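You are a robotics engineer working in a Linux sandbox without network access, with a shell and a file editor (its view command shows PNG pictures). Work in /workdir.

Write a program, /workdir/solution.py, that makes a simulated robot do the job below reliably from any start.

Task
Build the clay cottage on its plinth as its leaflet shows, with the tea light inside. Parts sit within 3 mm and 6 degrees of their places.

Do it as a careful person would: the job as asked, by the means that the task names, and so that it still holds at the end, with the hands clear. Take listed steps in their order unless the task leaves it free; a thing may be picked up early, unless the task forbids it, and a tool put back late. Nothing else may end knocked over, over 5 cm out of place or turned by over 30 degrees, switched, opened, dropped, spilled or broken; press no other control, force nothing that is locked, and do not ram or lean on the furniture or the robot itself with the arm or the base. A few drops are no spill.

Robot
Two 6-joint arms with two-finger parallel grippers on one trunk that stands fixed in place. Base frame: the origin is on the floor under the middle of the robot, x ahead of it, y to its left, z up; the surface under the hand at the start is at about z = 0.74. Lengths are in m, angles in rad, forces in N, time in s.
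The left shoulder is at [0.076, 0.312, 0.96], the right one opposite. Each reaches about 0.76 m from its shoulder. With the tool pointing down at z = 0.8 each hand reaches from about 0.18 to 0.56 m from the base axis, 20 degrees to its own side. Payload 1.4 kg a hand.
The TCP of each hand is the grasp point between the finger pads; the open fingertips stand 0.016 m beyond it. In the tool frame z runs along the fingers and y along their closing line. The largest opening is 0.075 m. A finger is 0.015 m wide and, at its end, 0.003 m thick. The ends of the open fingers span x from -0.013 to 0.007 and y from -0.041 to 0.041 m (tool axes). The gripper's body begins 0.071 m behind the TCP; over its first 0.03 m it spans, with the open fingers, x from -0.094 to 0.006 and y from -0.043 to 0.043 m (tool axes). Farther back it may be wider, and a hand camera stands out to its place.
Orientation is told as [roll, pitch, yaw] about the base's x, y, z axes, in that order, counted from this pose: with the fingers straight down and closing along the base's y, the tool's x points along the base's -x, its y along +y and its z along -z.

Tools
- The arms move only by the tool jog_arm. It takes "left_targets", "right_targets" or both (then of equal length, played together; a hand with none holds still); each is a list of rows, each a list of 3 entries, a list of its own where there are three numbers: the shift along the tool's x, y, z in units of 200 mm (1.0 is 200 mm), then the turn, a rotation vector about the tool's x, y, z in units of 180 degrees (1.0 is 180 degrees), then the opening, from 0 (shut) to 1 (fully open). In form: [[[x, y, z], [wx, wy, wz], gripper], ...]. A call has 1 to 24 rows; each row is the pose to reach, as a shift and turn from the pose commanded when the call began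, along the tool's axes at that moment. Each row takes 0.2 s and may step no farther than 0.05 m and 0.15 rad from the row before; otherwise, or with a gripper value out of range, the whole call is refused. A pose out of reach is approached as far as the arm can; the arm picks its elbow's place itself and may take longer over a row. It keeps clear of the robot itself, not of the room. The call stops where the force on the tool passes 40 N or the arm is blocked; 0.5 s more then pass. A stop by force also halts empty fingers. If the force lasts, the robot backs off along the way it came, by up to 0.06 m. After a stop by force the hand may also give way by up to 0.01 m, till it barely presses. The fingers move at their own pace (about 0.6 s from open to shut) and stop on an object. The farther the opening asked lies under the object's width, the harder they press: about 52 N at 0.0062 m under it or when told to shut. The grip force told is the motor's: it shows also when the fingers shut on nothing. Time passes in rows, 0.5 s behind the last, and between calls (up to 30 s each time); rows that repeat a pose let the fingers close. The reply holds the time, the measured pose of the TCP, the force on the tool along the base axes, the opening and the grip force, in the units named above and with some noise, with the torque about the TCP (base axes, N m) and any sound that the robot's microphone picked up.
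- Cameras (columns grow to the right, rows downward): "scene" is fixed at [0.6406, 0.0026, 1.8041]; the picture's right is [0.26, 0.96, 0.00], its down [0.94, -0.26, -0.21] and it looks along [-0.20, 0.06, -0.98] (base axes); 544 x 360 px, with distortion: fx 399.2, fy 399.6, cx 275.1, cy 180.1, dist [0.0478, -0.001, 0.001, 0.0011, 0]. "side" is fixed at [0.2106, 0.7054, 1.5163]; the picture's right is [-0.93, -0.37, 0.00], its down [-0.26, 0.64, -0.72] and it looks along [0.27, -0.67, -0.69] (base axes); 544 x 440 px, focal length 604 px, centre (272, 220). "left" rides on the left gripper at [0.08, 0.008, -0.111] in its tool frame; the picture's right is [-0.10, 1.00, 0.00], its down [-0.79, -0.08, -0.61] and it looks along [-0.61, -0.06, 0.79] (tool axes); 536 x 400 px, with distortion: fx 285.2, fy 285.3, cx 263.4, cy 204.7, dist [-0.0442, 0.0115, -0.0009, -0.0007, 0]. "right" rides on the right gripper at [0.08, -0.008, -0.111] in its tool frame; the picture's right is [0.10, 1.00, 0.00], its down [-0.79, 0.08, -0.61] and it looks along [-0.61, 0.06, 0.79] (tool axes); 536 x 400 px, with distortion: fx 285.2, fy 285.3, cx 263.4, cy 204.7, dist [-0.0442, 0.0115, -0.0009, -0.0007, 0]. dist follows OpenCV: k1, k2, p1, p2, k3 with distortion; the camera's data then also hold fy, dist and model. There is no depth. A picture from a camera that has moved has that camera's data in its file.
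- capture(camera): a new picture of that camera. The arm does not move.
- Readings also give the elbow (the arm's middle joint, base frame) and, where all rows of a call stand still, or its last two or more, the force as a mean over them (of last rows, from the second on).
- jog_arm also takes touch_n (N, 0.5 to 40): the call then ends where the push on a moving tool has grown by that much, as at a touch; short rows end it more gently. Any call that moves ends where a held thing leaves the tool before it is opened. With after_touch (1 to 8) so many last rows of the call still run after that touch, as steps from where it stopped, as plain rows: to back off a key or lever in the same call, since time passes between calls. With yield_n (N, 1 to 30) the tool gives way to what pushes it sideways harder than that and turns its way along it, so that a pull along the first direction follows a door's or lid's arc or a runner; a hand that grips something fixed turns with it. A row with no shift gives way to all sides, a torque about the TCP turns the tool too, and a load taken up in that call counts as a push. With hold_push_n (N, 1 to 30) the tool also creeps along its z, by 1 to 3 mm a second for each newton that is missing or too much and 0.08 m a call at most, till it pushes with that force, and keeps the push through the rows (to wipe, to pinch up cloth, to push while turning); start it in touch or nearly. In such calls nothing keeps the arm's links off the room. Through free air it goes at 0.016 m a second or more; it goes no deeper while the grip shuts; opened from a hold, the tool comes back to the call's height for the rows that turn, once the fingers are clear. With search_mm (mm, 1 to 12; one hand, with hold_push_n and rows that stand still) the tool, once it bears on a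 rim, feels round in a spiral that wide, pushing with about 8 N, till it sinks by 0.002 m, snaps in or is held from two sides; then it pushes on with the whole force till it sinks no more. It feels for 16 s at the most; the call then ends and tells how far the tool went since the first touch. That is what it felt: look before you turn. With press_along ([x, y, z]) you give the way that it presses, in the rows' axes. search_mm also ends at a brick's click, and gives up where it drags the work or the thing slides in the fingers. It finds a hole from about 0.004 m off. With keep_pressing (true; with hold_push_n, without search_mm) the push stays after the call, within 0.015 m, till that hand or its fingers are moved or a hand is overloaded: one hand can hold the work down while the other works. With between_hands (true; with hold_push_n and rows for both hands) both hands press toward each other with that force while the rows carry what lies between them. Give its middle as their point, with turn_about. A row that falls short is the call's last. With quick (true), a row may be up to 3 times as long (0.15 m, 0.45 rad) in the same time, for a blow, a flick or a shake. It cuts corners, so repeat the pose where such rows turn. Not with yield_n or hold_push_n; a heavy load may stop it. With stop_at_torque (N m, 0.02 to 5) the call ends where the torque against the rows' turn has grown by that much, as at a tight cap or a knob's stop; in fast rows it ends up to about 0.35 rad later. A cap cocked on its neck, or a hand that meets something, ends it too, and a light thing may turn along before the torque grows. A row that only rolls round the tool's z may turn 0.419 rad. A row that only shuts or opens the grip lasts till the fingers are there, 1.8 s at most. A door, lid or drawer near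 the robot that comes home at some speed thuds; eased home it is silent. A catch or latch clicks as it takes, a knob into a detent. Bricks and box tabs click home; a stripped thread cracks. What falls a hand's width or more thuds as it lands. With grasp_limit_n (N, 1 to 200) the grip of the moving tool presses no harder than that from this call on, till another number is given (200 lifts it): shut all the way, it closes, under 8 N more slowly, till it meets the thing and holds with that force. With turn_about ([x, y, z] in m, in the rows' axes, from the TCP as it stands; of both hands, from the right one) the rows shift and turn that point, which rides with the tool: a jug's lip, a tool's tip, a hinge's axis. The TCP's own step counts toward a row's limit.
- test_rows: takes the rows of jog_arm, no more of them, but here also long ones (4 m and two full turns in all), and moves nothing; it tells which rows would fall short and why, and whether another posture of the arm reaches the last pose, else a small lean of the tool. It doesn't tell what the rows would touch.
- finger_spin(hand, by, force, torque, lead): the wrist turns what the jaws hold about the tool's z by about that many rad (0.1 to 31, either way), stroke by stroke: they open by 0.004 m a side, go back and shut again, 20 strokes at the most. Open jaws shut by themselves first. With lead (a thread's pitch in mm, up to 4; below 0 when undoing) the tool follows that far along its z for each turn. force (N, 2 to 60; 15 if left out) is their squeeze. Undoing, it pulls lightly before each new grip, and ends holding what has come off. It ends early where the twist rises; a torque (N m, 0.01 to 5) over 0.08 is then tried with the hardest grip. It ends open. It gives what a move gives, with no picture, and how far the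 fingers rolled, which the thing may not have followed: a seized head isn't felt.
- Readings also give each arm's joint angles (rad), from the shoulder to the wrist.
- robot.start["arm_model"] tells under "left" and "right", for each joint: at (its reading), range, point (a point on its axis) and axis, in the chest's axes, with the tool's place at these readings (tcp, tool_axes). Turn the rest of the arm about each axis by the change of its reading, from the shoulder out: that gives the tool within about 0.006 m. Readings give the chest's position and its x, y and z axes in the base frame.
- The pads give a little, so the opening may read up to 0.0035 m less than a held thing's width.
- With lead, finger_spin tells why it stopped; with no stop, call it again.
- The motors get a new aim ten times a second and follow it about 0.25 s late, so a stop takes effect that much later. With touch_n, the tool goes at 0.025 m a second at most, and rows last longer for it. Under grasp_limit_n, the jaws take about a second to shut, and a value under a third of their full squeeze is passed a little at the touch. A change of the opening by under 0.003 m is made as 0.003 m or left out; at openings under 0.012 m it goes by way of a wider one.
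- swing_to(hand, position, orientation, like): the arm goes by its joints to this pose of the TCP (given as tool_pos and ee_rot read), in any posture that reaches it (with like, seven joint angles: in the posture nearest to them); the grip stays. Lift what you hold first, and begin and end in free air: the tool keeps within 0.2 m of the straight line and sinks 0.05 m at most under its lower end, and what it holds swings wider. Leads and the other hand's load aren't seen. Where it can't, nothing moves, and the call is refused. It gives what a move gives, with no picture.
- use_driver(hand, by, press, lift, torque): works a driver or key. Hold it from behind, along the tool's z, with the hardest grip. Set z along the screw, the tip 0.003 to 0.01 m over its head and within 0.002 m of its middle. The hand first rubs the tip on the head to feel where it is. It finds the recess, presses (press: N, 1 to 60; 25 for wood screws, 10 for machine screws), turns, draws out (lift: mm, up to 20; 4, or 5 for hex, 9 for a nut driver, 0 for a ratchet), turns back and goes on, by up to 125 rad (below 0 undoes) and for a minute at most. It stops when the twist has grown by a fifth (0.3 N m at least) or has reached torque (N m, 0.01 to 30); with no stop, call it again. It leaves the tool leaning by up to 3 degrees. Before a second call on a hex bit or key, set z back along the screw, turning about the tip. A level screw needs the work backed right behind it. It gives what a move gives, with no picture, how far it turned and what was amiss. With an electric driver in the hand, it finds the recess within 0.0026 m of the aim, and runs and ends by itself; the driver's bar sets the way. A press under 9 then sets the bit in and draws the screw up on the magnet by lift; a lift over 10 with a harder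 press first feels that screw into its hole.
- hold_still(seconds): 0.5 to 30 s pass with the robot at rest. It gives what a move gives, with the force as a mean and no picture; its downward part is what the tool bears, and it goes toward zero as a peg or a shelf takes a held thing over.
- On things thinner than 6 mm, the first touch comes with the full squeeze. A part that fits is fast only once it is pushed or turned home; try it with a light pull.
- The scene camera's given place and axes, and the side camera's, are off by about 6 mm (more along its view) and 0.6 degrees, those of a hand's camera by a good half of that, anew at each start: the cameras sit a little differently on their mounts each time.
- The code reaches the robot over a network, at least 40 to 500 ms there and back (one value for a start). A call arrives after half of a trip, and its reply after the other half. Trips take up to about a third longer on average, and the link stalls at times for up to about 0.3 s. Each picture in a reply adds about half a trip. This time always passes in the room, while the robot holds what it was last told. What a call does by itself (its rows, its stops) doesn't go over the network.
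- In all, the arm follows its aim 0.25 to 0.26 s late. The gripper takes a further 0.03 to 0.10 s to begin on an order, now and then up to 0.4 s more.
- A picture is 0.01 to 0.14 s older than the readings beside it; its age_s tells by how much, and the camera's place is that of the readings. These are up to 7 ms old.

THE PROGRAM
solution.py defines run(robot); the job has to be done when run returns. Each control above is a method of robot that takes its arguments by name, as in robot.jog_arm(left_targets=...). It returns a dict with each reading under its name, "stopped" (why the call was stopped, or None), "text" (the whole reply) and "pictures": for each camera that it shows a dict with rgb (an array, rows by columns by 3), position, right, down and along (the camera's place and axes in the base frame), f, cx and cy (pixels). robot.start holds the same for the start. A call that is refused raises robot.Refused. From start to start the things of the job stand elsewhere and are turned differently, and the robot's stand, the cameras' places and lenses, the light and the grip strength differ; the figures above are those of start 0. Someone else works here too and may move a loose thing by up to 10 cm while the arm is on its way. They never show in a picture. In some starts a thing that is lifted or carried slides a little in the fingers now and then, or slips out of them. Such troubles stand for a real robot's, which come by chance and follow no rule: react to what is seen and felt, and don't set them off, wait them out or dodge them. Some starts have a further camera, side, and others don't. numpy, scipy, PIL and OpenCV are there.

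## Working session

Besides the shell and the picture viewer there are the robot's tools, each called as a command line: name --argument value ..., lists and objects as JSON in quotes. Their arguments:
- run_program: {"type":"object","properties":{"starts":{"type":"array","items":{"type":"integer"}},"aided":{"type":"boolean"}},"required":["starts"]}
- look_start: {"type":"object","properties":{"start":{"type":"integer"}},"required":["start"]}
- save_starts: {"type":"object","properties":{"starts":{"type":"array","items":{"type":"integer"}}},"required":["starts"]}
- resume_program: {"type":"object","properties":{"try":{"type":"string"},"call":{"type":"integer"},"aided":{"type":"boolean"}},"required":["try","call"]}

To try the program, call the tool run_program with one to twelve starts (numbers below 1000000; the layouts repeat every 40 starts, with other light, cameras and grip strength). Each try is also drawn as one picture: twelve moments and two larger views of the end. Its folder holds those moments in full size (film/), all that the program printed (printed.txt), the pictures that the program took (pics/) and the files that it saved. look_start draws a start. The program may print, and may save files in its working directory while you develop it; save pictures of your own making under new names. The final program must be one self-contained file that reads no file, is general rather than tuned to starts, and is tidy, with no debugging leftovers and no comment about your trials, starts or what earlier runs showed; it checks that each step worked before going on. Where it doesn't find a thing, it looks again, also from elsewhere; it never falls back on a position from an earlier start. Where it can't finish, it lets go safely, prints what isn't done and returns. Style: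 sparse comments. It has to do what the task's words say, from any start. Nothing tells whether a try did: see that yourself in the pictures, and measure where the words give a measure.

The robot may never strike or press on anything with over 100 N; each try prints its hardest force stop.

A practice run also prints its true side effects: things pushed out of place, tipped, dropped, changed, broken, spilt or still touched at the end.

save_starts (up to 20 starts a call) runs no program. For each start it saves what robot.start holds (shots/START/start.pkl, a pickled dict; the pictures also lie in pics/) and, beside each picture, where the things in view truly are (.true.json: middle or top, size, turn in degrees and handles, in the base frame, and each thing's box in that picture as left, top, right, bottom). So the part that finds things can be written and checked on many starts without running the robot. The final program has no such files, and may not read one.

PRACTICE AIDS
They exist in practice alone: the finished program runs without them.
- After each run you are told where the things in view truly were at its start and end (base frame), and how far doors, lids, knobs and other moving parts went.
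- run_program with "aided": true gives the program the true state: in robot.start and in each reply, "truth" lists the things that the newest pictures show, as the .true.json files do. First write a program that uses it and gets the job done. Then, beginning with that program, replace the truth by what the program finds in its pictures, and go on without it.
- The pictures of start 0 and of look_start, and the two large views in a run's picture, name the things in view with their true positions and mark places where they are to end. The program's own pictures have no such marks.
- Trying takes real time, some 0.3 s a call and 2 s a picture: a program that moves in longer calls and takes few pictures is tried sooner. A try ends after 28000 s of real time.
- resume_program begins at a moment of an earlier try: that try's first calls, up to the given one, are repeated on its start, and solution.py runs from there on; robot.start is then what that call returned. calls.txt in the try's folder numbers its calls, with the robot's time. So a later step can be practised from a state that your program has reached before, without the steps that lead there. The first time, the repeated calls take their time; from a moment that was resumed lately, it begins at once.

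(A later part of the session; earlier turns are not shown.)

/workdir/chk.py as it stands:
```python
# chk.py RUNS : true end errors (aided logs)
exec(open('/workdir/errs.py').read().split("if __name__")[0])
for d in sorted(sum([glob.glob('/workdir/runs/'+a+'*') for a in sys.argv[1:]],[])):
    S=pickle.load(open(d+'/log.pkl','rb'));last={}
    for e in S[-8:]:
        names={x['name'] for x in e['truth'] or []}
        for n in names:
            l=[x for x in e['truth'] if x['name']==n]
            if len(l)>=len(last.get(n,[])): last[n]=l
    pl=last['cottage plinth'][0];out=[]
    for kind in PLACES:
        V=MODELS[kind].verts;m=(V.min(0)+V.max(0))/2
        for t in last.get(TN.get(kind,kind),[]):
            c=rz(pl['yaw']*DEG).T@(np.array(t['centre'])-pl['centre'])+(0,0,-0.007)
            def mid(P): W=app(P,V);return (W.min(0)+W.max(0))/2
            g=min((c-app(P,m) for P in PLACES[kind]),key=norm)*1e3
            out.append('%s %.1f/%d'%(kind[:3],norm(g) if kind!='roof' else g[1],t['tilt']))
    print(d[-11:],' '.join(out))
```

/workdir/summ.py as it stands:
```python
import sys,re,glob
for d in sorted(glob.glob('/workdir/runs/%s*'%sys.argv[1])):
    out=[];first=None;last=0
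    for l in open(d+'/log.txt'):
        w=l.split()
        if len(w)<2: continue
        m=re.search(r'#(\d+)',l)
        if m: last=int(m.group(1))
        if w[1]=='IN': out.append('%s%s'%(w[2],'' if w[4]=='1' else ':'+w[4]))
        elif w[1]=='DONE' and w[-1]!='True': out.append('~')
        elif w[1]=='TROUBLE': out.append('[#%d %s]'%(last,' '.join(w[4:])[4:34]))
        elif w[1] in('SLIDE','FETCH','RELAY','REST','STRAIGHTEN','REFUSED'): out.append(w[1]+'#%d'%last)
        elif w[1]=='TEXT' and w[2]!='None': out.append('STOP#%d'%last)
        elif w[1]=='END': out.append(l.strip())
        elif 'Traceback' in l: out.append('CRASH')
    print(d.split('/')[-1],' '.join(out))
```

run_program --starts '[360,362,364,365,367,368,371,374,378,382,392,399]' --aided true

```text
start 360: the program ran to its end; ended at 2092 s after 1054 calls; force stops 0; side effects: none; picture: runs/040_start360/film.png
truly, at the start (base frame, m): cottage plinth middle [0.441, 0.046, 0.747], turned -8.0 degrees; doorway gable middle [0.599, 0.304, 0.789], turned -88.0 degrees; window gable middle [0.601, 0.199, 0.789], turned -88.0 degrees; side wall middle [0.544, 0.302, 0.773], turned -88.0 degrees; side wall middle [0.547, 0.198, 0.773], turned -88.0 degrees; clay door middle [0.492, 0.196, 0.768], turned -88.0 degrees; clay fence middle [0.489, 0.3, 0.763], turned -88.0 degrees; roof half middle [0.644, -0.097, 0.752], turned -143.0 degrees; roof half middle [0.652, -0.275, 0.752], turned -162.0 degrees; roof ridge middle [0.483, -0.181, 0.756], turned -94.0 degrees; chimney middle [0.479, -0.228, 0.763], turned -94.0 degrees; poplar tree middle [0.476, -0.273, 0.78], turned -94.0 degrees; round tree middle [0.472, -0.318, 0.766], turned -94.0 degrees; battery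 tea light middle [0.671, 0.309, 0.758], turned -79.0 degrees; clock movement middle [0.442, -0.511, 0.774], turned -98.0 degrees; peg board middle [0.478, -0.248, 0.747], turned -94.0 degrees
truly, at the end (base frame, m): cottage plinth middle [0.408, 0.015, 0.747], turned -46.0 degrees; doorway gable middle [0.393, -0.002, 0.789], turned -46.0 degrees; window gable middle [0.441, 0.045, 0.789], turned -46.0 degrees; side wall middle [0.441, -0.003, 0.773], turned 44.0 degrees; side wall middle [0.394, 0.046, 0.773], turned 44.0 degrees; clay door middle [0.369, -0.002, 0.768], turned 44.0 degrees; clay fence middle [0.427, -0.06, 0.763], turned -46.0 degrees; roof half middle [0.397, 0.043, 0.822], turned 134.0 degrees; roof half middle [0.44, 0.003, 0.822], turned -46.0 degrees; roof ridge middle [0.416, 0.022, 0.836], turned -46.0 degrees; chimney middle [0.417, 0.021, 0.855], turned -125.0 degrees; poplar tree middle [0.378, 0.095, 0.782], turned -46.0 degrees; round tree middle [0.484, -0.025, 0.768], turned -66.0 degrees; battery tea light middle [0.418, 0.022, 0.767], turned -85.0 degrees; clock movement middle [0.442, -0.511, 0.774], turned -98.0 degrees; clock case middle [0.549, -0.68, 0.755], turned -90.0 degrees
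Trying again: the tea light is not where it was.
Trying again: the tea light is not where it was.
Trying again: the tea light is not where it was.
Trying again: the tea light is not where it was.
Trying again: the tea light is not where it was.
The cottage is built.

start 362: the program ran to its end; ended at 1416 s after 748 calls; force stops 0; side effects: none; picture: runs/040_start362/film.png
truly, at the start (base frame, m): cottage plinth middle [0.397, 0.015, 0.747], turned 174.0 degrees; doorway gable middle [0.564, 0.32, 0.789], turned -81.0 degrees; window gable middle [0.58, 0.217, 0.789], turned -81.0 degrees; side wall middle [0.51, 0.312, 0.773], turned -81.0 degrees; side wall middle [0.526, 0.209, 0.773], turned -81.0 degrees; clay door middle [0.471, 0.201, 0.768], turned -81.0 degrees; clay fence middle [0.456, 0.304, 0.763], turned -81.0 degrees; roof half middle [0.576, -0.009, 0.752], turned -49.0 degrees; roof half middle [0.567, -0.308, 0.752], turned -116.0 degrees; roof ridge middle [0.391, -0.168, 0.756], turned -68.0 degrees; chimney middle [0.408, -0.212, 0.763], turned -68.0 degrees; poplar tree middle [0.425, -0.254, 0.78], turned -68.0 degrees; round tree middle [0.442, -0.296, 0.766], turned -68.0 degrees; battery tea light middle [0.304, 0.195, 0.758], turned -98.0 degrees; slotted board middle [0.518, 0.26, 0.747], turned -81.0 degrees; peg board middle [0.416, -0.23, 0.747], turned -68.0 degrees
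truly, at the end (base frame, m): cottage plinth middle [0.395, 0.021, 0.747], turned 150.0 degrees; doorway gable middle [0.405, 0.039, 0.789], turned -30.0 degrees; window gable middle [0.372, -0.018, 0.789], turned -30.0 degrees; side wall middle [0.359, 0.028, 0.773], turned -120.0 degrees; side wall middle [0.418, -0.006, 0.773], turned -120.0 degrees; clay door middle [0.429, 0.047, 0.768], turned 60.0 degrees; clay fence middle [0.357, 0.087, 0.763], turned -30.0 degrees; roof half middle [0.414, -0.004, 0.822], turned -30.0 degrees; roof half middle [0.364, 0.025, 0.822], turned 150.0 degrees; roof ridge middle [0.388, 0.01, 0.836], turned -30.0 degrees; chimney middle [0.388, 0.011, 0.855], turned -130.0 degrees; poplar tree middle [0.447, -0.048, 0.782], turned 150.0 degrees; round tree middle [0.312, 0.037, 0.768], turned 130.0 degrees; battery tea light middle [0.389, 0.011, 0.767], turned 6.0 degrees; clock movement middle [0.392, -0.511, 0.774], turned -98.0 degrees; clock case middle [0.499, -0.68, 0.755], turned -90.0 degrees
Trying again: the tea light is not where it was.
The cottage is built.

start 364: the program ran to its end; ended at 1227 s after 713 calls; force stops 0; side effects: none; picture: runs/040_start364/film.png
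truly, at the start (base frame, m): cottage plinth middle [0.431, 0.072, 0.747], turned 100.0 degrees; doorway gable middle [0.532, 0.369, 0.789], turned -92.0 degrees; window gable middle [0.528, 0.265, 0.789], turned -92.0 degrees; side wall middle [0.477, 0.371, 0.773], turned -92.0 degrees; side wall middle [0.473, 0.267, 0.773], turned -92.0 degrees; clay door middle [0.418, 0.269, 0.768], turned -92.0 degrees; clay fence middle [0.423, 0.373, 0.763], turned -92.0 degrees; roof half middle [0.299, 0.012, 0.752], turned -178.0 degrees; roof half middle [0.593, -0.165, 0.752], turned -17.0 degrees; roof ridge middle [0.408, -0.125, 0.756], turned -113.0 degrees; chimney middle [0.39, -0.169, 0.763], turned -113.0 degrees; poplar tree middle [0.373, -0.21, 0.78], turned -113.0 degrees; round tree middle [0.355, -0.252, 0.766], turned -113.0 degrees; battery tea light middle [0.313, 0.243, 0.758], turned -27.0 degrees; peg board middle [0.382, -0.187, 0.747], turned -113.0 degrees; slotted board middle [0.475, 0.319, 0.747], turned -92.0 degrees
truly, at the end (base frame, m): cottage plinth middle [0.416, 0.052, 0.747], turned 100.0 degrees; doorway gable middle [0.436, 0.056, 0.789], turned -80.0 degrees; window gable middle [0.371, 0.044, 0.789], turned -80.0 degrees; side wall middle [0.397, 0.084, 0.773], turned -169.0 degrees; side wall middle [0.409, 0.016, 0.773], turned 10.0 degrees; clay door middle [0.458, 0.043, 0.768], turned -170.0 degrees; clay fence middle [0.441, 0.124, 0.763], turned 100.0 degrees; roof half middle [0.399, 0.079, 0.822], turned 100.0 degrees; roof half middle [0.407, 0.021, 0.822], turned -80.0 degrees; roof ridge middle [0.404, 0.049, 0.836], turned -80.0 degrees; chimney middle [0.405, 0.049, 0.855], turned -120.0 degrees; poplar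 tree middle [0.396, -0.033, 0.782], turned 80.0 degrees; round tree middle [0.375, 0.126, 0.768], turned -100.0 degrees; battery tea light middle [0.404, 0.05, 0.767], turned -47.0 degrees; clock movement middle [0.392, -0.461, 0.774], turned -98.0 degrees; clock case middle [0.499, -0.63, 0.755], turned -90.0 degrees
The cottage is built.

start 365: the program ran to its end; ended at 1463 s after 773 calls; force stops 0; side effects: none; picture: runs/040_start365/film.png
truly, at the start (base frame, m): cottage plinth middle [0.508, -0.039, 0.747], turned 23.0 degrees; doorway gable middle [0.584, 0.268, 0.789], turned -88.0 degrees; window gable middle [0.587, 0.164, 0.789], turned -88.0 degrees; side wall middle [0.529, 0.266, 0.773], turned -88.0 degrees; side wall middle [0.532, 0.162, 0.773], turned -88.0 degrees; clay door middle [0.477, 0.16, 0.768], turned -88.0 degrees; clay fence middle [0.474, 0.264, 0.763], turned -88.0 degrees; roof half middle [0.306, -0.136, 0.752], turned 12.0 degrees; roof half middle [0.679, -0.257, 0.752], turned 31.0 degrees; roof ridge middle [0.416, -0.22, 0.756], turned -55.0 degrees; chimney middle [0.443, -0.258, 0.763], turned -55.0 degrees; poplar tree middle [0.469, -0.295, 0.78], turned -55.0 degrees; round tree middle [0.494, -0.332, 0.766], turned -55.0 degrees; battery tea light middle [0.407, 0.149, 0.758], turned -32.0 degrees; peg board middle [0.454, -0.275, 0.747], turned -55.0 degrees; slotted board middle [0.53, 0.214, 0.747], turned -88.0 degrees
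truly, at the end (base frame, m): cottage plinth middle [0.381, -0.016, 0.747], turned -53.0 degrees; doorway gable middle [0.365, -0.029, 0.789], turned -54.0 degrees; window gable middle [0.418, 0.01, 0.789], turned -53.0 degrees; side wall middle [0.371, 0.018, 0.773], turned 36.0 degrees; side wall middle [0.411, -0.037, 0.773], turned 36.0 degrees; clay door middle [0.34, -0.027, 0.768], turned -143.0 degrees; clay fence middle [0.391, -0.092, 0.763], turned 127.0 degrees; roof half middle [0.375, 0.015, 0.822], turned 127.0 degrees; roof half middle [0.409, -0.032, 0.822], turned -53.0 degrees; roof ridge middle [0.39, -0.011, 0.836], turned -53.0 degrees; chimney middle [0.39, -0.011, 0.855], turned -152.0 degrees; poplar tree middle [0.362, 0.068, 0.782], turned -34.0 degrees; round tree middle [0.451, -0.065, 0.768], turned 147.0 degrees; battery tea light middle [0.391, -0.01, 0.767], turned -27.0 degrees; clock movement middle [0.392, -0.561, 0.774], turned -98.0 degrees; sunflower dial middle [0.539, -0.515, 0.749], turned -80.0 degrees
The cottage is built.

start 367: the program ran to its end; ended at 1733 s after 845 calls; force stops 0; side effects: none; picture: runs/040_start367/film.png
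truly, at the start (base frame, m): cottage plinth middle [0.364, -0.052, 0.747], turned 166.0 degrees; doorway gable middle [0.584, 0.247, 0.789], turned -97.0 degrees; window gable middle [0.57, 0.143, 0.789], turned -97.0 degrees; side wall middle [0.529, 0.254, 0.773], turned -97.0 degrees; side wall middle [0.516, 0.151, 0.773], turned -97.0 degrees; clay door middle [0.461, 0.158, 0.768], turned -97.0 degrees; clay fence middle [0.475, 0.261, 0.763], turned -97.0 degrees; roof half middle [0.589, -0.071, 0.752], turned -55.0 degrees; roof half middle [0.337, -0.25, 0.752], turned 5.0 degrees; roof ridge middle [0.437, -0.229, 0.756], turned -81.0 degrees; chimney middle [0.444, -0.275, 0.763], turned -81.0 degrees; poplar tree middle [0.451, -0.32, 0.78], turned -81.0 degrees; round tree middle [0.458, -0.364, 0.766], turned -81.0 degrees; battery tea light middle [0.325, 0.187, 0.758], turned -88.0 degrees; peg board middle [0.447, -0.295, 0.747], turned -81.0 degrees; slotted board middle [0.522, 0.202, 0.747], turned -97.0 degrees
truly, at the end (base frame, m): cottage plinth middle [0.349, -0.023, 0.747], turned 124.0 degrees; doorway gable middle [0.365, -0.011, 0.789], turned -56.0 degrees; window gable middle [0.311, -0.048, 0.789], turned -56.0 degrees; side wall middle [0.319, -0.002, 0.773], turned 34.0 degrees; side wall middle [0.357, -0.058, 0.773], turned 34.0 degrees; clay door middle [0.39, -0.014, 0.768], turned 34.0 degrees; clay fence middle [0.342, 0.053, 0.763], turned 125.0 degrees; roof half middle [0.322, -0.005, 0.822], turned 124.0 degrees; roof half middle [0.355, -0.054, 0.822], turned -56.0 degrees; roof ridge middle [0.339, -0.03, 0.836], turned -56.0 degrees; chimney middle [0.339, -0.03, 0.855], turned -75.0 degrees; poplar tree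 middle [0.365, -0.108, 0.782], turned 124.0 degrees; round tree middle [0.28, 0.028, 0.768], turned -55.0 degrees; battery tea light middle [0.339, -0.03, 0.767], turned -85.0 degrees; clock movement middle [0.392, -0.561, 0.774], turned -98.0 degrees; sunflower dial middle [0.539, -0.515, 0.749], turned -80.0 degrees
Trying again: the roof is not where it was.
The cottage is built.

start 368: the program ran to its end; ended at 1659 s after 879 calls; force stops 0; side effects: none; picture: runs/040_start368/film.png
truly, at the start (base frame, m): cottage plinth middle [0.488, 0.07, 0.747], turned -96.0 degrees; doorway gable middle [0.595, 0.36, 0.789], turned -92.0 degrees; window gable middle [0.591, 0.256, 0.789], turned -92.0 degrees; side wall middle [0.54, 0.362, 0.773], turned -92.0 degrees; side wall middle [0.536, 0.258, 0.773], turned -92.0 degrees; clay door middle [0.481, 0.26, 0.768], turned -92.0 degrees; clay fence middle [0.485, 0.363, 0.763], turned -92.0 degrees; roof half middle [0.333, 0.069, 0.752], turned 115.0 degrees; roof half middle [0.646, -0.167, 0.752], turned 158.0 degrees; roof ridge middle [0.399, -0.121, 0.756], turned -99.0 degrees; chimney middle [0.392, -0.167, 0.763], turned -99.0 degrees; poplar tree middle [0.385, -0.212, 0.78], turned -99.0 degrees; round tree middle [0.379, -0.256, 0.766], turned -99.0 degrees; battery tea light middle [0.297, 0.2, 0.758], turned -123.0 degrees; peg board middle [0.389, -0.187, 0.747], turned -99.0 degrees; slotted board middle [0.538, 0.31, 0.747], turned -92.0 degrees
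truly, at the end (base frame, m): cottage plinth middle [0.485, 0.07, 0.747], turned -96.0 degrees; doorway gable middle [0.463, 0.072, 0.789], turned 84.0 degrees; window gable middle [0.53, 0.065, 0.789], turned -96.0 degrees; side wall middle [0.501, 0.102, 0.773], turned 174.0 degrees; side wall middle [0.494, 0.034, 0.773], turned -6.0 degrees; clay door middle [0.447, 0.09, 0.768], turned -6.0 degrees; clay fence middle [0.441, 0.008, 0.763], turned -96.0 degrees; roof half middle [0.498, 0.098, 0.822], turned 84.0 degrees; roof half middle [0.495, 0.039, 0.822], turned -96.0 degrees; roof ridge middle [0.497, 0.068, 0.836], turned -96.0 degrees; chimney middle [0.497, 0.068, 0.855], turned -16.0 degrees; poplar tree middle [0.527, 0.146, 0.782], turned -155.0 degrees; round tree middle [0.504, -0.013, 0.768], turned -76.0 degrees; battery tea light middle [0.497, 0.068, 0.767], turned -158.0 degrees; clock movement middle [0.392, -0.461, 0.774], turned -98.0 degrees; clock case middle [0.499, -0.63, 0.755], turned -90.0 degrees
Trying again: the roof is not where it was.
Trying again: the ridge slipped out of the fingers.
The cottage is built.

start 371: the program ran to its end; ended at 1451 s after 800 calls; force stops 0; side effects: none; picture: runs/040_start371/film.png
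truly, at the start (base frame, m): cottage plinth middle [0.441, 0.059, 0.747], turned -89.0 degrees; doorway gable middle [0.451, 0.363, 0.789], turned -82.0 degrees; window gable middle [0.465, 0.259, 0.789], turned -82.0 degrees; side wall middle [0.396, 0.355, 0.773], turned -82.0 degrees; side wall middle [0.41, 0.252, 0.773], turned -82.0 degrees; clay door middle [0.356, 0.244, 0.768], turned -82.0 degrees; clay fence middle [0.342, 0.347, 0.763], turned -82.0 degrees; roof half middle [0.272, -0.134, 0.752], turned -85.0 degrees; roof half middle [0.617, -0.174, 0.752], turned -126.0 degrees; roof ridge middle [0.411, -0.13, 0.756], turned -85.0 degrees; chimney middle [0.415, -0.177, 0.763], turned -85.0 degrees; poplar tree middle [0.419, -0.222, 0.78], turned -85.0 degrees; round tree middle [0.423, -0.267, 0.766], turned -85.0 degrees; battery tea light middle [0.277, 0.201, 0.758], turned 151.0 degrees; clock movement middle [0.342, -0.461, 0.774], turned -98.0 degrees; slotted board middle [0.403, 0.303, 0.747], turned -82.0 degrees
truly, at the end (base frame, m): cottage plinth middle [0.361, 0.04, 0.747], turned -62.0 degrees; doorway gable middle [0.343, 0.03, 0.789], turned 118.0 degrees; window gable middle [0.401, 0.061, 0.789], turned 118.0 degrees; side wall middle [0.389, 0.016, 0.773], turned -152.0 degrees; side wall middle [0.356, 0.075, 0.773], turned 28.0 degrees; clay door middle [0.319, 0.036, 0.768], turned 28.0 degrees; clay fence middle [0.359, -0.036, 0.763], turned -62.0 degrees; roof half middle [0.386, 0.02, 0.822], turned -62.0 degrees; roof half middle [0.36, 0.072, 0.822], turned 118.0 degrees; roof ridge middle [0.372, 0.044, 0.836], turned -62.0 degrees; chimney middle [0.372, 0.044, 0.855], turned -82.0 degrees; poplar tree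 middle [0.355, 0.126, 0.782], turned -82.0 degrees; round tree middle [0.423, -0.018, 0.768], turned 98.0 degrees; battery tea light middle [0.373, 0.046, 0.767], turned -151.0 degrees; clock movement middle [0.342, -0.461, 0.774], turned -98.0 degrees; clock case middle [0.449, -0.63, 0.755], turned -90.0 degrees
Trying again: the roof is not where it was.
The cottage is built.

start 374: the program ran to its end; ended at 1476 s after 732 calls; force stops 0; side effects: none; picture: runs/040_start374/film.png
truly, at the start (base frame, m): cottage plinth middle [0.322, 0.024, 0.747], turned -94.0 degrees; doorway gable middle [0.505, 0.317, 0.789], turned -91.0 degrees; window gable middle [0.502, 0.212, 0.789], turned -91.0 degrees; side wall middle [0.45, 0.317, 0.773], turned -91.0 degrees; side wall middle [0.447, 0.213, 0.773], turned -91.0 degrees; clay door middle [0.392, 0.214, 0.768], turned -91.0 degrees; clay fence middle [0.395, 0.318, 0.763], turned -91.0 degrees; roof half middle [0.485, 0.066, 0.752], turned -84.0 degrees; roof half middle [0.536, -0.141, 0.752], turned -77.0 degrees; roof ridge middle [0.36, -0.176, 0.756], turned -71.0 degrees; chimney middle [0.375, -0.22, 0.763], turned -71.0 degrees; poplar tree middle [0.39, -0.263, 0.78], turned -71.0 degrees; round tree middle [0.404, -0.306, 0.766], turned -71.0 degrees; battery tea light middle [0.32, 0.256, 0.758], turned 146.0 degrees; slotted board middle [0.448, 0.265, 0.747], turned -91.0 degrees; peg board middle [0.382, -0.239, 0.747], turned -71.0 degrees
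truly, at the end (base frame, m): cottage plinth middle [0.364, -0.005, 0.747], turned -61.0 degrees; doorway gable middle [0.347, -0.016, 0.789], turned 119.0 degrees; window gable middle [0.404, 0.016, 0.789], turned -61.0 degrees; side wall middle [0.359, 0.03, 0.773], turned -150.0 degrees; side wall middle [0.391, -0.03, 0.773], turned 29.0 degrees; clay door middle [0.322, -0.01, 0.768], turned -151.0 degrees; clay fence middle [0.364, -0.082, 0.763], turned -60.0 degrees; roof half middle [0.389, -0.026, 0.822], turned -61.0 degrees; roof half middle [0.361, 0.026, 0.822], turned 119.0 degrees; roof ridge middle [0.376, 0.0, 0.836], turned -61.0 degrees; chimney middle [0.375, 0.0, 0.855], turned -120.0 degrees; poplar tree middle [0.355, 0.08, 0.782], turned -41.0 degrees; round tree middle [0.427, -0.063, 0.768], turned 119.0 degrees; battery tea light middle [0.375, 0.0, 0.767], turned 107.0 degrees; clock movement middle [0.342, -0.511, 0.774], turned -98.0 degrees; clock case middle [0.449, -0.68, 0.755], turned -90.0 degrees
The cottage is built.

start 378: the program ran to its end; ended at 1750 s after 940 calls; force stops 0; side effects: none; picture: runs/040_start378/film.png
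truly, at the start (base frame, m): cottage plinth middle [0.516, -0.038, 0.747], turned -87.0 degrees; doorway gable middle [0.628, 0.255, 0.789], turned -98.0 degrees; window gable middle [0.614, 0.151, 0.789], turned -98.0 degrees; side wall middle [0.574, 0.262, 0.773], turned -98.0 degrees; side wall middle [0.56, 0.159, 0.773], turned -98.0 degrees; clay door middle [0.505, 0.166, 0.768], turned -98.0 degrees; clay fence middle [0.519, 0.27, 0.763], turned -98.0 degrees; roof half middle [0.33, -0.021, 0.752], turned 16.0 degrees; roof half middle [0.65, -0.226, 0.752], turned 84.0 degrees; roof ridge middle [0.38, -0.226, 0.756], turned -100.0 degrees; chimney middle [0.372, -0.273, 0.763], turned -100.0 degrees; poplar tree middle [0.364, -0.317, 0.78], turned -100.0 degrees; round tree middle [0.357, -0.361, 0.766], turned -100.0 degrees; battery tea light middle [0.306, 0.116, 0.758], turned 72.0 degrees; peg board middle [0.368, -0.292, 0.747], turned -100.0 degrees; slotted board middle [0.567, 0.211, 0.747], turned -98.0 degrees
truly, at the end (base frame, m): cottage plinth middle [0.398, -0.031, 0.747], turned -71.0 degrees; doorway gable middle [0.378, -0.038, 0.789], turned 109.0 degrees; window gable middle [0.441, -0.016, 0.789], turned -71.0 degrees; side wall middle [0.421, -0.059, 0.773], turned -161.0 degrees; side wall middle [0.397, 0.005, 0.773], turned 19.0 degrees; clay door middle [0.356, -0.029, 0.768], turned -160.0 degrees; clay fence middle [0.384, -0.106, 0.763], turned -70.0 degrees; roof half middle [0.401, 0.001, 0.822], turned 109.0 degrees; roof half middle [0.42, -0.055, 0.822], turned -71.0 degrees; roof ridge middle [0.409, -0.028, 0.836], turned -71.0 degrees; chimney middle [0.409, -0.028, 0.855], turned -171.0 degrees; poplar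 tree middle [0.404, 0.055, 0.782], turned 129.0 degrees; round tree middle [0.45, -0.098, 0.768], turned -71.0 degrees; battery tea light middle [0.409, -0.027, 0.767], turned 61.0 degrees; clock movement middle [0.392, -0.561, 0.774], turned -98.0 degrees; peg board middle [0.368, -0.292, 0.747], turned -100.0 degrees
The cottage is built.

start 382: the program ran to its end; ended at 1308 s after 773 calls; force stops 0; side effects: none; picture: runs/040_start382/film.png
truly, at the start (base frame, m): cottage plinth middle [0.46, 0.011, 0.747], turned -96.0 degrees; doorway gable middle [0.518, 0.315, 0.789], turned -96.0 degrees; window gable middle [0.507, 0.211, 0.789], turned -96.0 degrees; side wall middle [0.463, 0.32, 0.773], turned -96.0 degrees; side wall middle [0.452, 0.217, 0.773], turned -96.0 degrees; clay door middle [0.398, 0.223, 0.768], turned -96.0 degrees; clay fence middle [0.408, 0.326, 0.763], turned -96.0 degrees; roof half middle [0.57, -0.177, 0.752], turned -113.0 degrees; roof half middle [0.615, -0.291, 0.752], turned -158.0 degrees; roof ridge middle [0.374, -0.148, 0.756], turned -90.0 degrees; chimney middle [0.374, -0.195, 0.763], turned -90.0 degrees; poplar tree middle [0.374, -0.24, 0.78], turned -90.0 degrees; round tree middle [0.374, -0.285, 0.766], turned -90.0 degrees; battery tea light middle [0.267, -0.051, 0.758], turned 14.0 degrees; peg board middle [0.374, -0.215, 0.747], turned -90.0 degrees; slotted board middle [0.458, 0.269, 0.747], turned -96.0 degrees
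truly, at the end (base frame, m): cottage plinth middle [0.457, 0.012, 0.747], turned -95.0 degrees; doorway gable middle [0.436, 0.013, 0.789], turned 86.0 degrees; window gable middle [0.501, 0.007, 0.789], turned -95.0 degrees; side wall middle [0.467, -0.024, 0.773], turned 176.0 degrees; side wall middle [0.471, 0.044, 0.773], turned -4.0 degrees; clay door middle [0.419, 0.03, 0.768], turned 176.0 degrees; clay fence middle [0.413, -0.052, 0.763], turned 86.0 degrees; roof half middle [0.466, -0.019, 0.822], turned -95.0 degrees; roof half middle [0.472, 0.039, 0.822], turned 85.0 degrees; roof ridge middle [0.47, 0.009, 0.836], turned -94.0 degrees; chimney middle [0.47, 0.009, 0.855], turned -174.0 degrees; poplar tree middle [0.497, 0.088, 0.782], turned -155.0 degrees; round tree middle [0.477, -0.071, 0.768], turned -75.0 degrees; clock movement middle [0.342, -0.511, 0.774], turned -98.0 degrees; clock case middle [0.449, -0.68, 0.755], turned -90.0 degrees; sunflower dial middle [0.489, -0.465, 0.749], turned -80.0 degrees
Trying again: the roof is not where it was.
The cottage is built.

start 392: the program ran to its end; ended at 1630 s after 749 calls; force stops 4, the hardest at 40 N; side effects: none; picture: runs/040_start392/film.png
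truly, at the start (base frame, m): cottage plinth middle [0.499, 0.02, 0.747], turned -90.0 degrees; doorway gable middle [0.543, 0.315, 0.789], turned -83.0 degrees; window gable middle [0.557, 0.211, 0.789], turned -83.0 degrees; side wall middle [0.489, 0.307, 0.773], turned -83.0 degrees; side wall middle [0.502, 0.204, 0.773], turned -83.0 degrees; clay door middle [0.448, 0.197, 0.768], turned -83.0 degrees; clay fence middle [0.434, 0.3, 0.763], turned -83.0 degrees; roof half middle [0.534, -0.164, 0.752], turned -122.0 degrees; roof half middle [0.754, -0.181, 0.752], turned 81.0 degrees; roof ridge middle [0.367, -0.134, 0.756], turned -95.0 degrees; chimney middle [0.363, -0.181, 0.763], turned -95.0 degrees; poplar tree middle [0.359, -0.226, 0.78], turned -95.0 degrees; round tree middle [0.356, -0.271, 0.766], turned -95.0 degrees; battery tea light middle [0.334, -0.016, 0.758], turned 165.0 degrees; peg board middle [0.361, -0.201, 0.747], turned -95.0 degrees; slotted board middle [0.496, 0.256, 0.747], turned -83.0 degrees
truly, at the end (base frame, m): cottage plinth middle [0.352, 0.038, 0.747], turned -85.0 degrees; doorway gable middle [0.331, 0.035, 0.789], turned 95.0 degrees; window gable middle [0.396, 0.041, 0.789], turned -85.0 degrees; side wall middle [0.361, 0.072, 0.773], turned 5.0 degrees; side wall middle [0.367, 0.004, 0.773], turned 6.0 degrees; clay door middle [0.311, 0.05, 0.768], turned 5.0 degrees; clay fence middle [0.32, -0.032, 0.763], turned -84.0 degrees; roof half middle [0.365, 0.009, 0.822], turned -85.0 degrees; roof half middle [0.754, -0.183, 0.752], turned 83.0 degrees; roof ridge middle [0.367, -0.134, 0.756], turned -95.0 degrees; chimney middle [0.363, -0.181, 0.763], turned -95.0 degrees; poplar tree middle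 [0.359, -0.226, 0.78], turned -95.0 degrees; round tree middle [0.356, -0.271, 0.766], turned -95.0 degrees; battery tea light middle [0.364, 0.038, 0.767], turned -81.0 degrees; clock movement middle [0.392, -0.511, 0.774], turned -98.0 degrees; clock case middle [0.499, -0.68, 0.755], turned -90.0 degrees
Trying again: the right arm was stopped.
Trying again: the roof is not where it was.
Trying again: the right arm was stopped.
Trying again: the right arm was stopped.
Trying again: the right arm was stopped.
Not in place: roof 2, ridge, chimney, poplar, round tree.

start 399: the program ran to its end; ended at 1554 s after 896 calls; force stops 0; side effects: none; picture: runs/040_start399/film.png
truly, at the start (base frame, m): cottage plinth middle [0.47, 0.031, 0.747], turned 160.0 degrees; doorway gable middle [0.618, 0.326, 0.789], turned -85.0 degrees; window gable middle [0.627, 0.222, 0.789], turned -85.0 degrees; side wall middle [0.563, 0.321, 0.773], turned -85.0 degrees; side wall middle [0.572, 0.217, 0.773], turned -85.0 degrees; clay door middle [0.518, 0.212, 0.768], turned -85.0 degrees; clay fence middle [0.508, 0.316, 0.763], turned -85.0 degrees; roof half middle [0.652, -0.019, 0.752], turned -17.0 degrees; roof half middle [0.752, -0.237, 0.752], turned 20.0 degrees; roof ridge middle [0.466, -0.121, 0.756], turned -94.0 degrees; chimney middle [0.462, -0.167, 0.763], turned -94.0 degrees; poplar tree middle [0.459, -0.212, 0.78], turned -94.0 degrees; round tree middle [0.455, -0.257, 0.766], turned -94.0 degrees; battery tea light middle [0.426, 0.303, 0.758], turned 20.0 degrees; clock movement middle [0.442, -0.511, 0.774], turned -98.0 degrees; peg board middle [0.461, -0.187, 0.747], turned -94.0 degrees
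truly, at the end (base frame, m): cottage plinth middle [0.437, 0.047, 0.747], turned 159.0 degrees; doorway gable middle [0.444, 0.066, 0.789], turned -21.0 degrees; window gable middle [0.42, 0.005, 0.789], turned -21.0 degrees; side wall middle [0.4, 0.048, 0.773], turned -111.0 degrees; side wall middle [0.464, 0.024, 0.773], turned -111.0 degrees; clay door middle [0.466, 0.078, 0.768], turned 69.0 degrees; clay fence middle [0.388, 0.105, 0.763], turned -21.0 degrees; roof half middle [0.405, 0.046, 0.822], turned 159.0 degrees; roof half middle [0.459, 0.025, 0.822], turned -21.0 degrees; roof ridge middle [0.431, 0.035, 0.836], turned -21.0 degrees; chimney middle [0.431, 0.035, 0.855], turned -140.0 degrees; poplar tree middle [0.499, -0.014, 0.782], turned -80.0 degrees; round tree middle [0.351, 0.05, 0.768], turned 159.0 degrees; battery tea light middle [0.432, 0.036, 0.767], turned -43.0 degrees; clock movement middle [0.442, -0.511, 0.774], turned -98.0 degrees; clock case middle [0.549, -0.68, 0.755], turned -90.0 degrees
The cottage is built.
```

```bash
cd /workdir; python3 chk.py 040_; python3 summ.py 040_ | cut -c1-260
```

```text
40_start360 tea 1.9/0 doo 2.7/2 win 1.3/0 wal 2.1/0 wal 2.1/0 fen 1.2/0 doo 1.7/0 roo -0.5/35 roo 2.7/35 rid 1.5/0 chi 2.4/0 pop 1.6/0 rou 1.6/0
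40_start362 tea 0.4/0 doo 0.3/0 win 0.8/0 wal 0.8/0 wal 0.8/0 fen 0.2/0 doo 0.5/0 roo 0.2/35 roo 0.0/35 rid 1.2/0 chi 1.1/0 pop 0.5/0 rou 0.7/0
40_start364 tea 0.3/0 doo 0.5/0 win 1.1/0 wal 1.5/0 wal 1.3/0 fen 1.0/0 doo 0.7/0 roo 0.1/35 roo 2.2/35 rid 1.0/0 chi 1.2/0 pop 0.5/0 rou 0.5/0
40_start365 tea 1.3/0 doo 0.8/0 win 1.6/0 wal 1.1/0 wal 1.2/0 fen 0.8/0 doo 0.8/0 roo 1.9/35 roo 0.7/35 rid 2.3/0 chi 2.3/0 pop 2.0/0 rou 1.4/0
40_start367 tea 0.4/0 doo 1.2/0 win 1.0/0 wal 1.2/0 wal 1.2/0 fen 1.6/0 doo 1.2/0 roo 0.3/35 roo 0.4/35 rid 0.5/0 chi 0.4/0 pop 0.6/0 rou 1.9/0
40_start368 tea 0.8/0 doo 1.5/1 win 0.7/0 wal 0.9/0 wal 1.2/0 fen 0.8/0 doo 0.9/0 roo -2.0/35 roo 1.2/35 rid 0.8/0 chi 0.8/0 pop 0.2/0 rou 0.8/0
40_start371 tea 1.5/0 doo 0.4/0 win 0.6/0 wal 1.6/0 wal 0.9/0 fen 0.6/0 doo 0.8/0 roo 0.7/35 roo 2.1/35 rid 1.7/0 chi 1.7/0 pop 1.6/0 rou 0.6/0
40_start374 tea 1.0/0 doo 1.4/0 win 1.2/0 wal 1.2/0 wal 1.2/0 fen 1.5/0 doo 0.8/0 roo -0.3/35 roo 0.4/35 rid 1.8/0 chi 1.0/0 pop 1.5/0 rou 1.3/0
40_start378 tea 0.4/0 doo 0.6/0 win 1.0/0 wal 0.8/0 wal 1.4/0 fen 0.5/0 doo 1.1/0 roo 1.3/35 roo 1.0/35 rid 1.0/0 chi 1.0/0 pop 0.7/0 rou 0.5/0
40_start382 tea 1.4/0 doo 0.9/0 win 1.2/0 wal 1.6/0 wal 1.3/0 fen 1.6/0 doo 1.9/0 roo -0.3/35 roo 0.6/35 rid 2.3/0 chi 2.2/0 pop 1.1/0 rou 1.0/0
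40_start392 tea 1.1/0 doo 1.3/0 win 1.0/0 wal 1.0/0 wal 1.3/0 fen 0.9/0 doo 1.1/0 roo -1.6/35 roo 369.2/0 rid 190.8/0 chi 238.4/0 pop 347.2/0 rou 233.6/0
40_start399 tea 0.8/0 doo 0.4/0 win 1.1/0 wal 1.1/0 wal 0.8/0 fen 1.5/0 doo 0.8/0 roo 0.4/35 roo 0.7/35 rid 1.9/0 chi 1.9/0 pop 0.8/0 rou 1.7/0
040_start360 SLIDE#15 [#25 tea light is not where it was] [#30 tea light is not where it was] [#35 tea light is not where it was] [#40 tea light is not where it was] [#45 tea light is not where it was] tea SLIDE#65 gW gD w2 w2 w1 w1 door fen SLIDE#177 RELAY#18
040_start362 SLIDE#15 [#23 tea light is not where it was] tea gD gW w1 w1 w2:2 w2 fen door r1:3 r2 rid:2 chi pop rnd 1416 END real 1682 cpu 216 []
040_start364 SLIDE#15 tea gW gD w2 w2 w1 w1 door:2 fen r2:2 r1:2 rid chi rnd pop 1227 END real 1543 cpu 223 []
040_start365 SLIDE#15 tea SLIDE#38 gD gW w1 w1 w2 w2 fen door:2 SLIDE#153 r1 r2 rid:2 chi pop rnd 1463 END real 1818 cpu 235 []
040_start367 SLIDE#15 tea SLIDE#37 gW gD w2:3 w2 w1 w1 door fen SLIDE#159 r2:3 RELAY#192 [#195 roof is not where it was] RELAY#199 r1 ~ r1:2 rid chi pop rnd 1733 END real 1964 cpu 253 []
040_start368 tea SLIDE#31 gD gW w1 w1 w2 w2 fen door r1 [#169 roof is not where it was] r2:3 STOP#205 [#205 ridge slipped out of the finge] rid STRAIGHTEN#229 chi STRAIGHTEN#254 STRAIGHTEN#260 STRAIGHTEN#268 rnd STRAIGHTEN#290 pop 1659 END real 1885 cpu 261 []
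040_start371 SLIDE#15 tea gD gW w1 w1 w2 w2 fen door r1 RELAY#163 [#166 roof is not where it was] RELAY#170 r2 ~ r2:2 rid:2 chi pop rnd 1450 END real 1780 cpu 233 []
040_start374 SLIDE#15 tea gD gW w1 w1 w2 w2 fen door r2:2 r1 rid:2 chi pop rnd 1476 END real 1853 cpu 292 []
040_start378 RELAY#15 r1 ~ SLIDE#32 tea RELAY#55 r1 ~ SLIDE#71 gW gD w2 w2 w1 w1 door fen SLIDE#185 r1:2 RELAY#215 r2 ~ r2:3 rid:2 chi rnd pop 1750 END real 1947 cpu 255 []
040_start382 tea gW gD w2 w2 w1 w1 door fen [#147 roof is not where it was] r1:2 RELAY#174 r2 ~ r2:2 rid chi rnd pop 1308 END real 1661 cpu 215 []
040_start392 tea gD gW w1 w1 w2 w2 fen door r1:3 STOP#171 [#171 right arm was stopped] RELAY#173 [#177 roof is not where it was] STOP#184 [#184 right arm was stopped] STOP#190 [#190 right arm was stopped] STOP#197 [#197 right arm was stopped] SLIDE#199 SLIDE#2
040_start399 SLIDE#17 tea SLIDE#38 gD gW w1 w1 w2:2 w2 fen door SLIDE#155 RELAY#164 r1 ~ r1:2 FETCH#205 SLIDE#205 RELAY#210 r2 ~ r2 rid:2 chi rnd pop 1554 END real 1883 cpu 275 []
```

```bash
cd /workdir && n=$(grep -n "NUDGE" runs/040_start392/log.txt | head -1 | cut -d: -f1); sed -n "$((n-8)),\$p" runs/040_start392/log.txt | cut -c1-330 | head -90
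```

```text
sed: invalid option -- '8'
Usage: sed [OPTION]... {script-only-if-no-other-script} [input-file]...

  -n, --quiet, --silent
                 suppress automatic printing of pattern space
      --debug
                 annotate program execution
  -e script, --expression=script
                 add the script to the commands to be executed
  -f script-file, --file=script-file
                 add the contents of script-file to the commands to be executed
  --follow-symlinks
                 follow symlinks when processing in place
  -i[SUFFIX], --in-place[=SUFFIX]
                 edit files in place (makes backup if SUFFIX supplied)
  -l N, --line-length=N
                 specify the desired line-wrap length for the 'l' command
  --posix
                 disable all GNU extensions.
  -E, -r, --regexp-extended
                 use extended regular expressions in the script
                 (for portability use POSIX -E).
  -s, --separate
                 consider files as separate rather than as a single,
                 continuous long stream.
      --sandbox
                 operate in sandbox mode (disable e/r/w commands).
  -u, --unbuffered
                 load minimal amounts of data from the input files and flush
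                 the output buffers more often
  -z, --null-data
                 separate lines by NUL characters
      --help     display this help and exit
      --version  output version information and exit

If no -e, --expression, -f, or --file option is given, then the first
non-option argument is taken as the sed script to interpret.  All
remaining arguments are names of input files; if no input files are
specified, then the standard input is read.

GNU sed home page: <https://www.gnu.org/software/sed/>.
General help using GNU software: <https://www.gnu.org/gethelp/>.
```

```bash
cd /workdir && n=$(grep -n "GRASP roof 2" runs/040_start392/log.txt | head -1 | cut -d: -f1); sed -n "$((n-3)),\$p" runs/040_start392/log.txt | cut -c1-400 | head -100
```

```text
 798   #167 L at[0.1 -0.0 -0.1 -0.1 0.1 -0.2]  PL:495/0.94/1.00 r1:279/0.81/0.90 MOVED r1[4.2 1.1 -0.1 0.1 -0.2 -0.4]
 798   #168 R at[0.2 -0.7 -0.1 0.0 0.4 -0.1] lag[ 1.1 -0.3  0.2] PL:97/0.98/1.00 r1:279/0.90/0.96
 798 DONE roof 1 [0.2 -0.7 -0.1 0.0 0.4 -0.1] True
 825 GRASP roof 2 right cost 4.3 pitch 53 [ 740. -185.  740.] take [ 0.  9. 15.]
 831   #169 R to[-86.5 1.7 -67.0 -2.0 -7.7 2.1] lag[-0.1  2.2  6. ]
 836   #170 R to[-32.4 -3.8 -29.0 0.3 -0.5 0.2] lag[0.6 1.2 2.9] r2:301/0.73/0.96 MOVED r2[3.0 -3.5 0.0 0.4 -0.1 0.3]
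 838   #171 R to[-11.6 -3.3 -15.0 -0.2 -0.2 0.0] lag[ 0.7 -1.2  0.4] r2:204/0.79/0.97 MOVED r2[2.7 -4.1 0.0 0.2 0.1 0.0]
 840 TEXT stopped in row 5 (right hand): the force on the tool passed its limit at 40 N (the readings are from after the stop); the commanded pose is now the measured one ["right joints allow a turn about the tool's z of: [1.745, -0.175]", 'stops so far: 1, the hardest at 40 N', 'stopped in row 5 (right hand): the force on the tool passed its limit at 40 N (the readings are from after the stop); t
 840 TROUBLE in grasp the right arm was stopped
 854 LOCATE plinth True
 862   #172 L   PL:201/0.79/0.99 r2:290/0.39/0.68
 862   found plinth [484.  19. 754.] -90
 862 LOCATE roof 2 True
 872   #173 R   r2:340/0.80/0.90
 872   found roof 2 [ 749. -180.  740.] 81
 872 RELAY roof 2
 887   #174 L   PL:459/0.98/1.00 r2:66/0.30/0.70
 887 GRASP roof 2 right cost 3.7 pitch 52 [ 749. -180.  740.] take [ 0. 43. 15.]
 891   #175 R to[-87.5 0.2 -58.2 -0.2 -1.0 2.0] lag[2.  0.3 5.5] r2:163/0.88/0.79
 896   #176 R to[-41.9 5.4 -23.6 1.3 -0.4 1.0] lag[ 2.7 -2.3  7.4] r2:299/0.67/0.90 MOVED r2[-4.3 5.5 0.0 -0.1 -0.1 1.7]
 898   #177 R to[-13.6 -1.2 -11.4 0.0 0.2 -0.2] lag[1.1 0.5 1.5] r2:165/0.54/0.87
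 898 TROUBLE in grasp the roof is not where it was
 917 LOCATE plinth True
 925   #178 L   PL:369/0.88/0.99 MOVED r2[-2.7 0.4 -0.3 0.0 0.1 -0.3]
 925   found plinth [485.  19. 754.] -90
 925 LOCATE roof 2 True
 942   #179 R   r2:370/0.67/0.90
 942   found roof 2 [ 741. -185.  739.] 83
 957   #180 L   PL:174/0.96/1.00 r2:255/0.76/0.79
 957 GRASP roof 2 right cost 4.4 pitch 52 [ 741. -185.  740.] take [ 0.  9. 15.]
 962   #181 R to[-82.6 -4.3 -63.2 -0.9 -7.1 2.0] lag[ 0.5 -0.8  3.2] r2:40/1.00/0.96
 967   #182 R to[-32.9 -2.8 -29.3 0.4 -0.2 0.1] lag[ 0.5 -1.7  3.1] r2:301/0.77/0.96 MOVED r2[1.8 -2.2 0.0 0.3 -0.1 0.4]
 969   #183 R to[-14.5 -1.1 -13.0 -0.0 0.0 -0.1] lag[ 0.8 -1.   1.6] r2:214/0.72/0.95 MOVED r2[0.8 -2.0 0.0 -0.1 -0.0 -0.1]
 971   #184 R to[-1.3 -1.2 -3.6 -0.2 -0.8 0.1] lag[ 0.9 -0.9  1.8] r2:110/0.78/0.97 MOVED r2[2.0 -5.1 -0.1 0.0 -0.1 -0.0]
 974 TEXT stopped in row 4 (right hand): the force on the tool passed its limit at 40 N (the readings are from after the stop); the commanded pose is now the measured one ["right joints allow a turn about the tool's z of: [1.745, -2.269]", 'stops so far: 2, the hardest at 40 N', 'stopped in row 4 (right hand): the force on the tool passed its limit at 40 N (the readings are from after the stop); t
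 974 TROUBLE in grasp the right arm was stopped
 992 LOCATE plinth True
1002   #185 L   PL:392/0.90/1.00 r2:357/0.54/0.78
1002   found plinth [485.  20. 754.] -90
1002 LOCATE roof 2 True
1021   #186 R   r2:369/0.72/0.93 MOVED r2[-1.5 7.2 0.0 -0.2 -0.0 -0.2]
1021   found roof 2 [ 744. -182.  739.] 83
1039   #187 L   PL:442/0.93/1.00 r2:188/0.78/0.92 MOVED r2[-2.9 1.1 0.1 0.1 0.1 -0.1]
1039 GRASP roof 2 right cost 5.8 pitch 52 [ 742. -185.  740.] take [ 0.  9. 15.]
1044   #188 R to[-79.1 -1.5 -59.2 -0.8 -7.1 2.2] lag[0.7 1.1 1.6] r2:62/0.84/0.92
1049   #189 R to[-29.7 -3.3 -27.6 0.1 0.6 -0.1] lag[ 0.3  0.3 -0.5] r2:301/0.70/0.96 MOVED r2[0.9 -1.7 -0.2 0.3 0.1 -0.0]
1051   #190 R to[-18.0 -2.1 -15.5 -0.1 -0.5 0.1] lag[ 1.5 -1.5  3.3] r2:238/0.75/0.97 MOVED r2[1.7 -3.4 0.0 0.1 -0.0 0.1]
1054 TEXT stopped in row 5 (right hand): the force on the tool passed its limit at 40 N (the readings are from after the stop); the commanded pose is now the measured one ["right joints allow a turn about the tool's z of: [1.745, -0.349]", 'stops so far: 3, the hardest at 40 N', 'stopped in row 5 (right hand): the force on the tool passed its limit at 40 N (the readings are from after the stop); t
1054 TROUBLE in grasp the right arm was stopped
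1074 LOCATE plinth True
1085   #191 L   PL:391/0.89/0.99 MOVED r2[-2.6 0.6 -1.1 0.2 0.2 -0.2]
1085   found plinth [485.  20. 754.] -90
1085 LOCATE roof 2 True
1103   #192 R   r2:308/0.89/0.93 MOVED r2[-2.7 6.6 0.3 -0.1 -0.0 -0.1]
1103   found roof 2 [ 739. -186.  739.] 83
1125   #193 L   PL:384/0.95/1.00 w2:224/0.50/0.87 r2:46/0.80/0.93
1125 GRASP roof 2 right cost 5.4 pitch 52 [ 740. -186.  739.] take [ 0.  9. 15.]
1130   #194 R to[-84.1 -3.0 -67.3 -1.6 -7.8 2.2] lag[-0.6 -1.8  4.8]
1135   #195 R to[-28.6 -2.7 -26.9 0.2 0.4 -0.2] lag[ 0.9 -1.2 -1. ] r2:299/0.74/0.95 MOVED r2[1.0 -2.5 -0.0 0.1 0.0 0.1]
1137   #196 R to[-15.8 -1.1 -15.7 0.1 -0.2 0.2] lag[ 0.7 -0.9  1.9] r2:234/0.78/0.97 MOVED r2[2.0 -3.5 -0.0 0.0 0.0 0.1]
1139   #197 R to[4.9 -1.4 -3.4 -0.2 -0.1 -0.3] lag[-0.7 -0.2  0.8] r2:103/0.73/0.96 MOVED r2[1.1 -4.0 -0.1 -0.0 -0.1 -0.3]
1141 TEXT stopped in row 2 (right hand): the force on the tool passed its limit at 40 N (the readings are from after the stop); the commanded pose is now the measured one ["right joints allow a turn about the tool's z of: [1.745, -0.524]", 'stops so far: 4, the hardest at 40 N', 'stopped in row 2 (right hand): the force on the tool passed its limit at 40 N (the readings are from after the stop); t
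1141 TROUBLE in grasp the right arm was stopped
1161 LOCATE plinth True
1170   #198 L   PL:338/0.92/1.00 MOVED r2[-2.9 0.2 -0.7 0.1 0.1 -0.3]
1170   found plinth [485.  20. 754.] -90
1170 LOCATE roof 2 True
1187   #199 R   r2:273/0.73/0.91
1187   found roof 2 [ 749. -185.  738.] 83
1187 SLIDE plinth [485.  20.] -90 by [-34.  -0.] 0
1204 GRASP fence left cost 2.5 pitch 15 [447. -46. 746.] take [11.  0. 31.]
1213   #200 L at[-0.1 -0.4 -0.7 -0.4 0.1 0.6] lag[-0.1 -1.2  1.4] PL:74/1.00/0.99 fen:183/0.99/1.00
1217   #201 L at[-0.1 -0.4 -0.6 -0.4 0.1 0.6] lag[-1.8 -0.6 -0.1] PL:113/0.77/0.87 fen:144/0.96/1.00
1220   #202 L at[-0.0 -0.4 -0.6 -0.4 0.1 0.6] lag[-2.1 -1.3  0.5] PL:125/0.68/0.90 fen:137/0.89/1.00
1223   #203 L at[0.0 -0.4 -0.6 -0.4 0.1 0.6] lag[-1.1 -1.3  3.2] PL:132/0.80/0.93 fen:127/0.94/0.97 r1:101/0.50/0.89
1225   #204 L at[0.1 -0.5 -0.6 -0.5 0.1 0.5] lag[-1.  -1.3  2. ] PL:125/0.76/0.93 fen:163/0.84/0.97 r1:121/0.51/0.88
1229   SHUT fen [0.9 0.4 0.7] [1.1 1.6 4.2]
1229   gripped 5.9 of 7.0
1236   DRAG 0/2.5/z-0.0 4/3.4/z-0.1 7/4.6/z-0.2 10/5.6/z-0.8 26/5.2/z-1.4
1238   OPEN fen [-0.7  1.8 -0.3] [0.9 0.2 0.9]
1242 LOCATE plinth True
1248   #205 L   PL:211/0.84/0.98 MOVED PL[-0.1 6.0 0.4 0.0 -0.1 -1.0]
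1248   found plinth [453.  20. 754.] -90
1248 SLIDE plinth [453.  20.] -90 by [-33.   7.] 1
1248 GRASP fence left cost 2.0 pitch 7 [414. -46. 746.] take [11.  0. 31.]
1262   #206 L at[0.1 -0.5 -0.6 -0.5 0.0 0.6] lag[-0.5  0.6  1. ] PL:115/0.99/0.98 fen:180/0.99/1.00
1265   #207 L at[0.1 -0.5 -0.6 -0.6 0.0 0.6] lag[-1.2 -1.4  1.4] PL:142/0.81/0.91 fen:236/0.85/1.00
1268   #208 L at[0.2 -0.5 -0.6 -0.6 0.0 0.6] lag[-2.1 -1.  -1.3] PL:147/0.78/0.88 fen:158/0.89/1.00
1271   #209 L at[0.2 -0.5 -0.7 -0.6 -0.0 0.7] lag[-0.5 -1.7  4.5] PL:152/0.79/0.89 fen:139/0.80/0.98
1276   SHUT fen [ 0.3  0.1 -0.4] [-0.7  0.9 -1.2]
1276   gripped 5.9 of 7.0
1283   DRAG 0/2.5/z-0.0 3/3.6/z1.0 4/4.9/z0.5 14/5.1/z-0.6 26/5.1/z0.6
1286   OPEN fen [0.5 2.6 0.5] [ 0.  -0.1 -0.4]
1289 LOCATE plinth True
1299   #210 L   PL:273/0.80/1.00 MOVED PL[0.6 4.3 0.3 -0.0 0.0 -0.7]
1299   found plinth [421.  26. 754.] -89
1299 SLIDE plinth [421.  26.] -89 by [-61.  -4.] 0
1299 GRASP fence left cost 1.8 pitch 7 [384. -41. 746.] take [11.  0. 31.]
1318   #211 L at[0.2 -0.4 -0.7 -0.6 -0.0 0.7] lag[0.1 0.3 3.1] PL:123/0.99/0.99 fen:253/0.85/1.00
1321   #212 L at[0.2 -0.5 -0.7 -0.7 -0.1 0.7] lag[ 1.1 -0.8  5.1] PL:127/0.90/0.92 fen:233/0.88/1.00
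```

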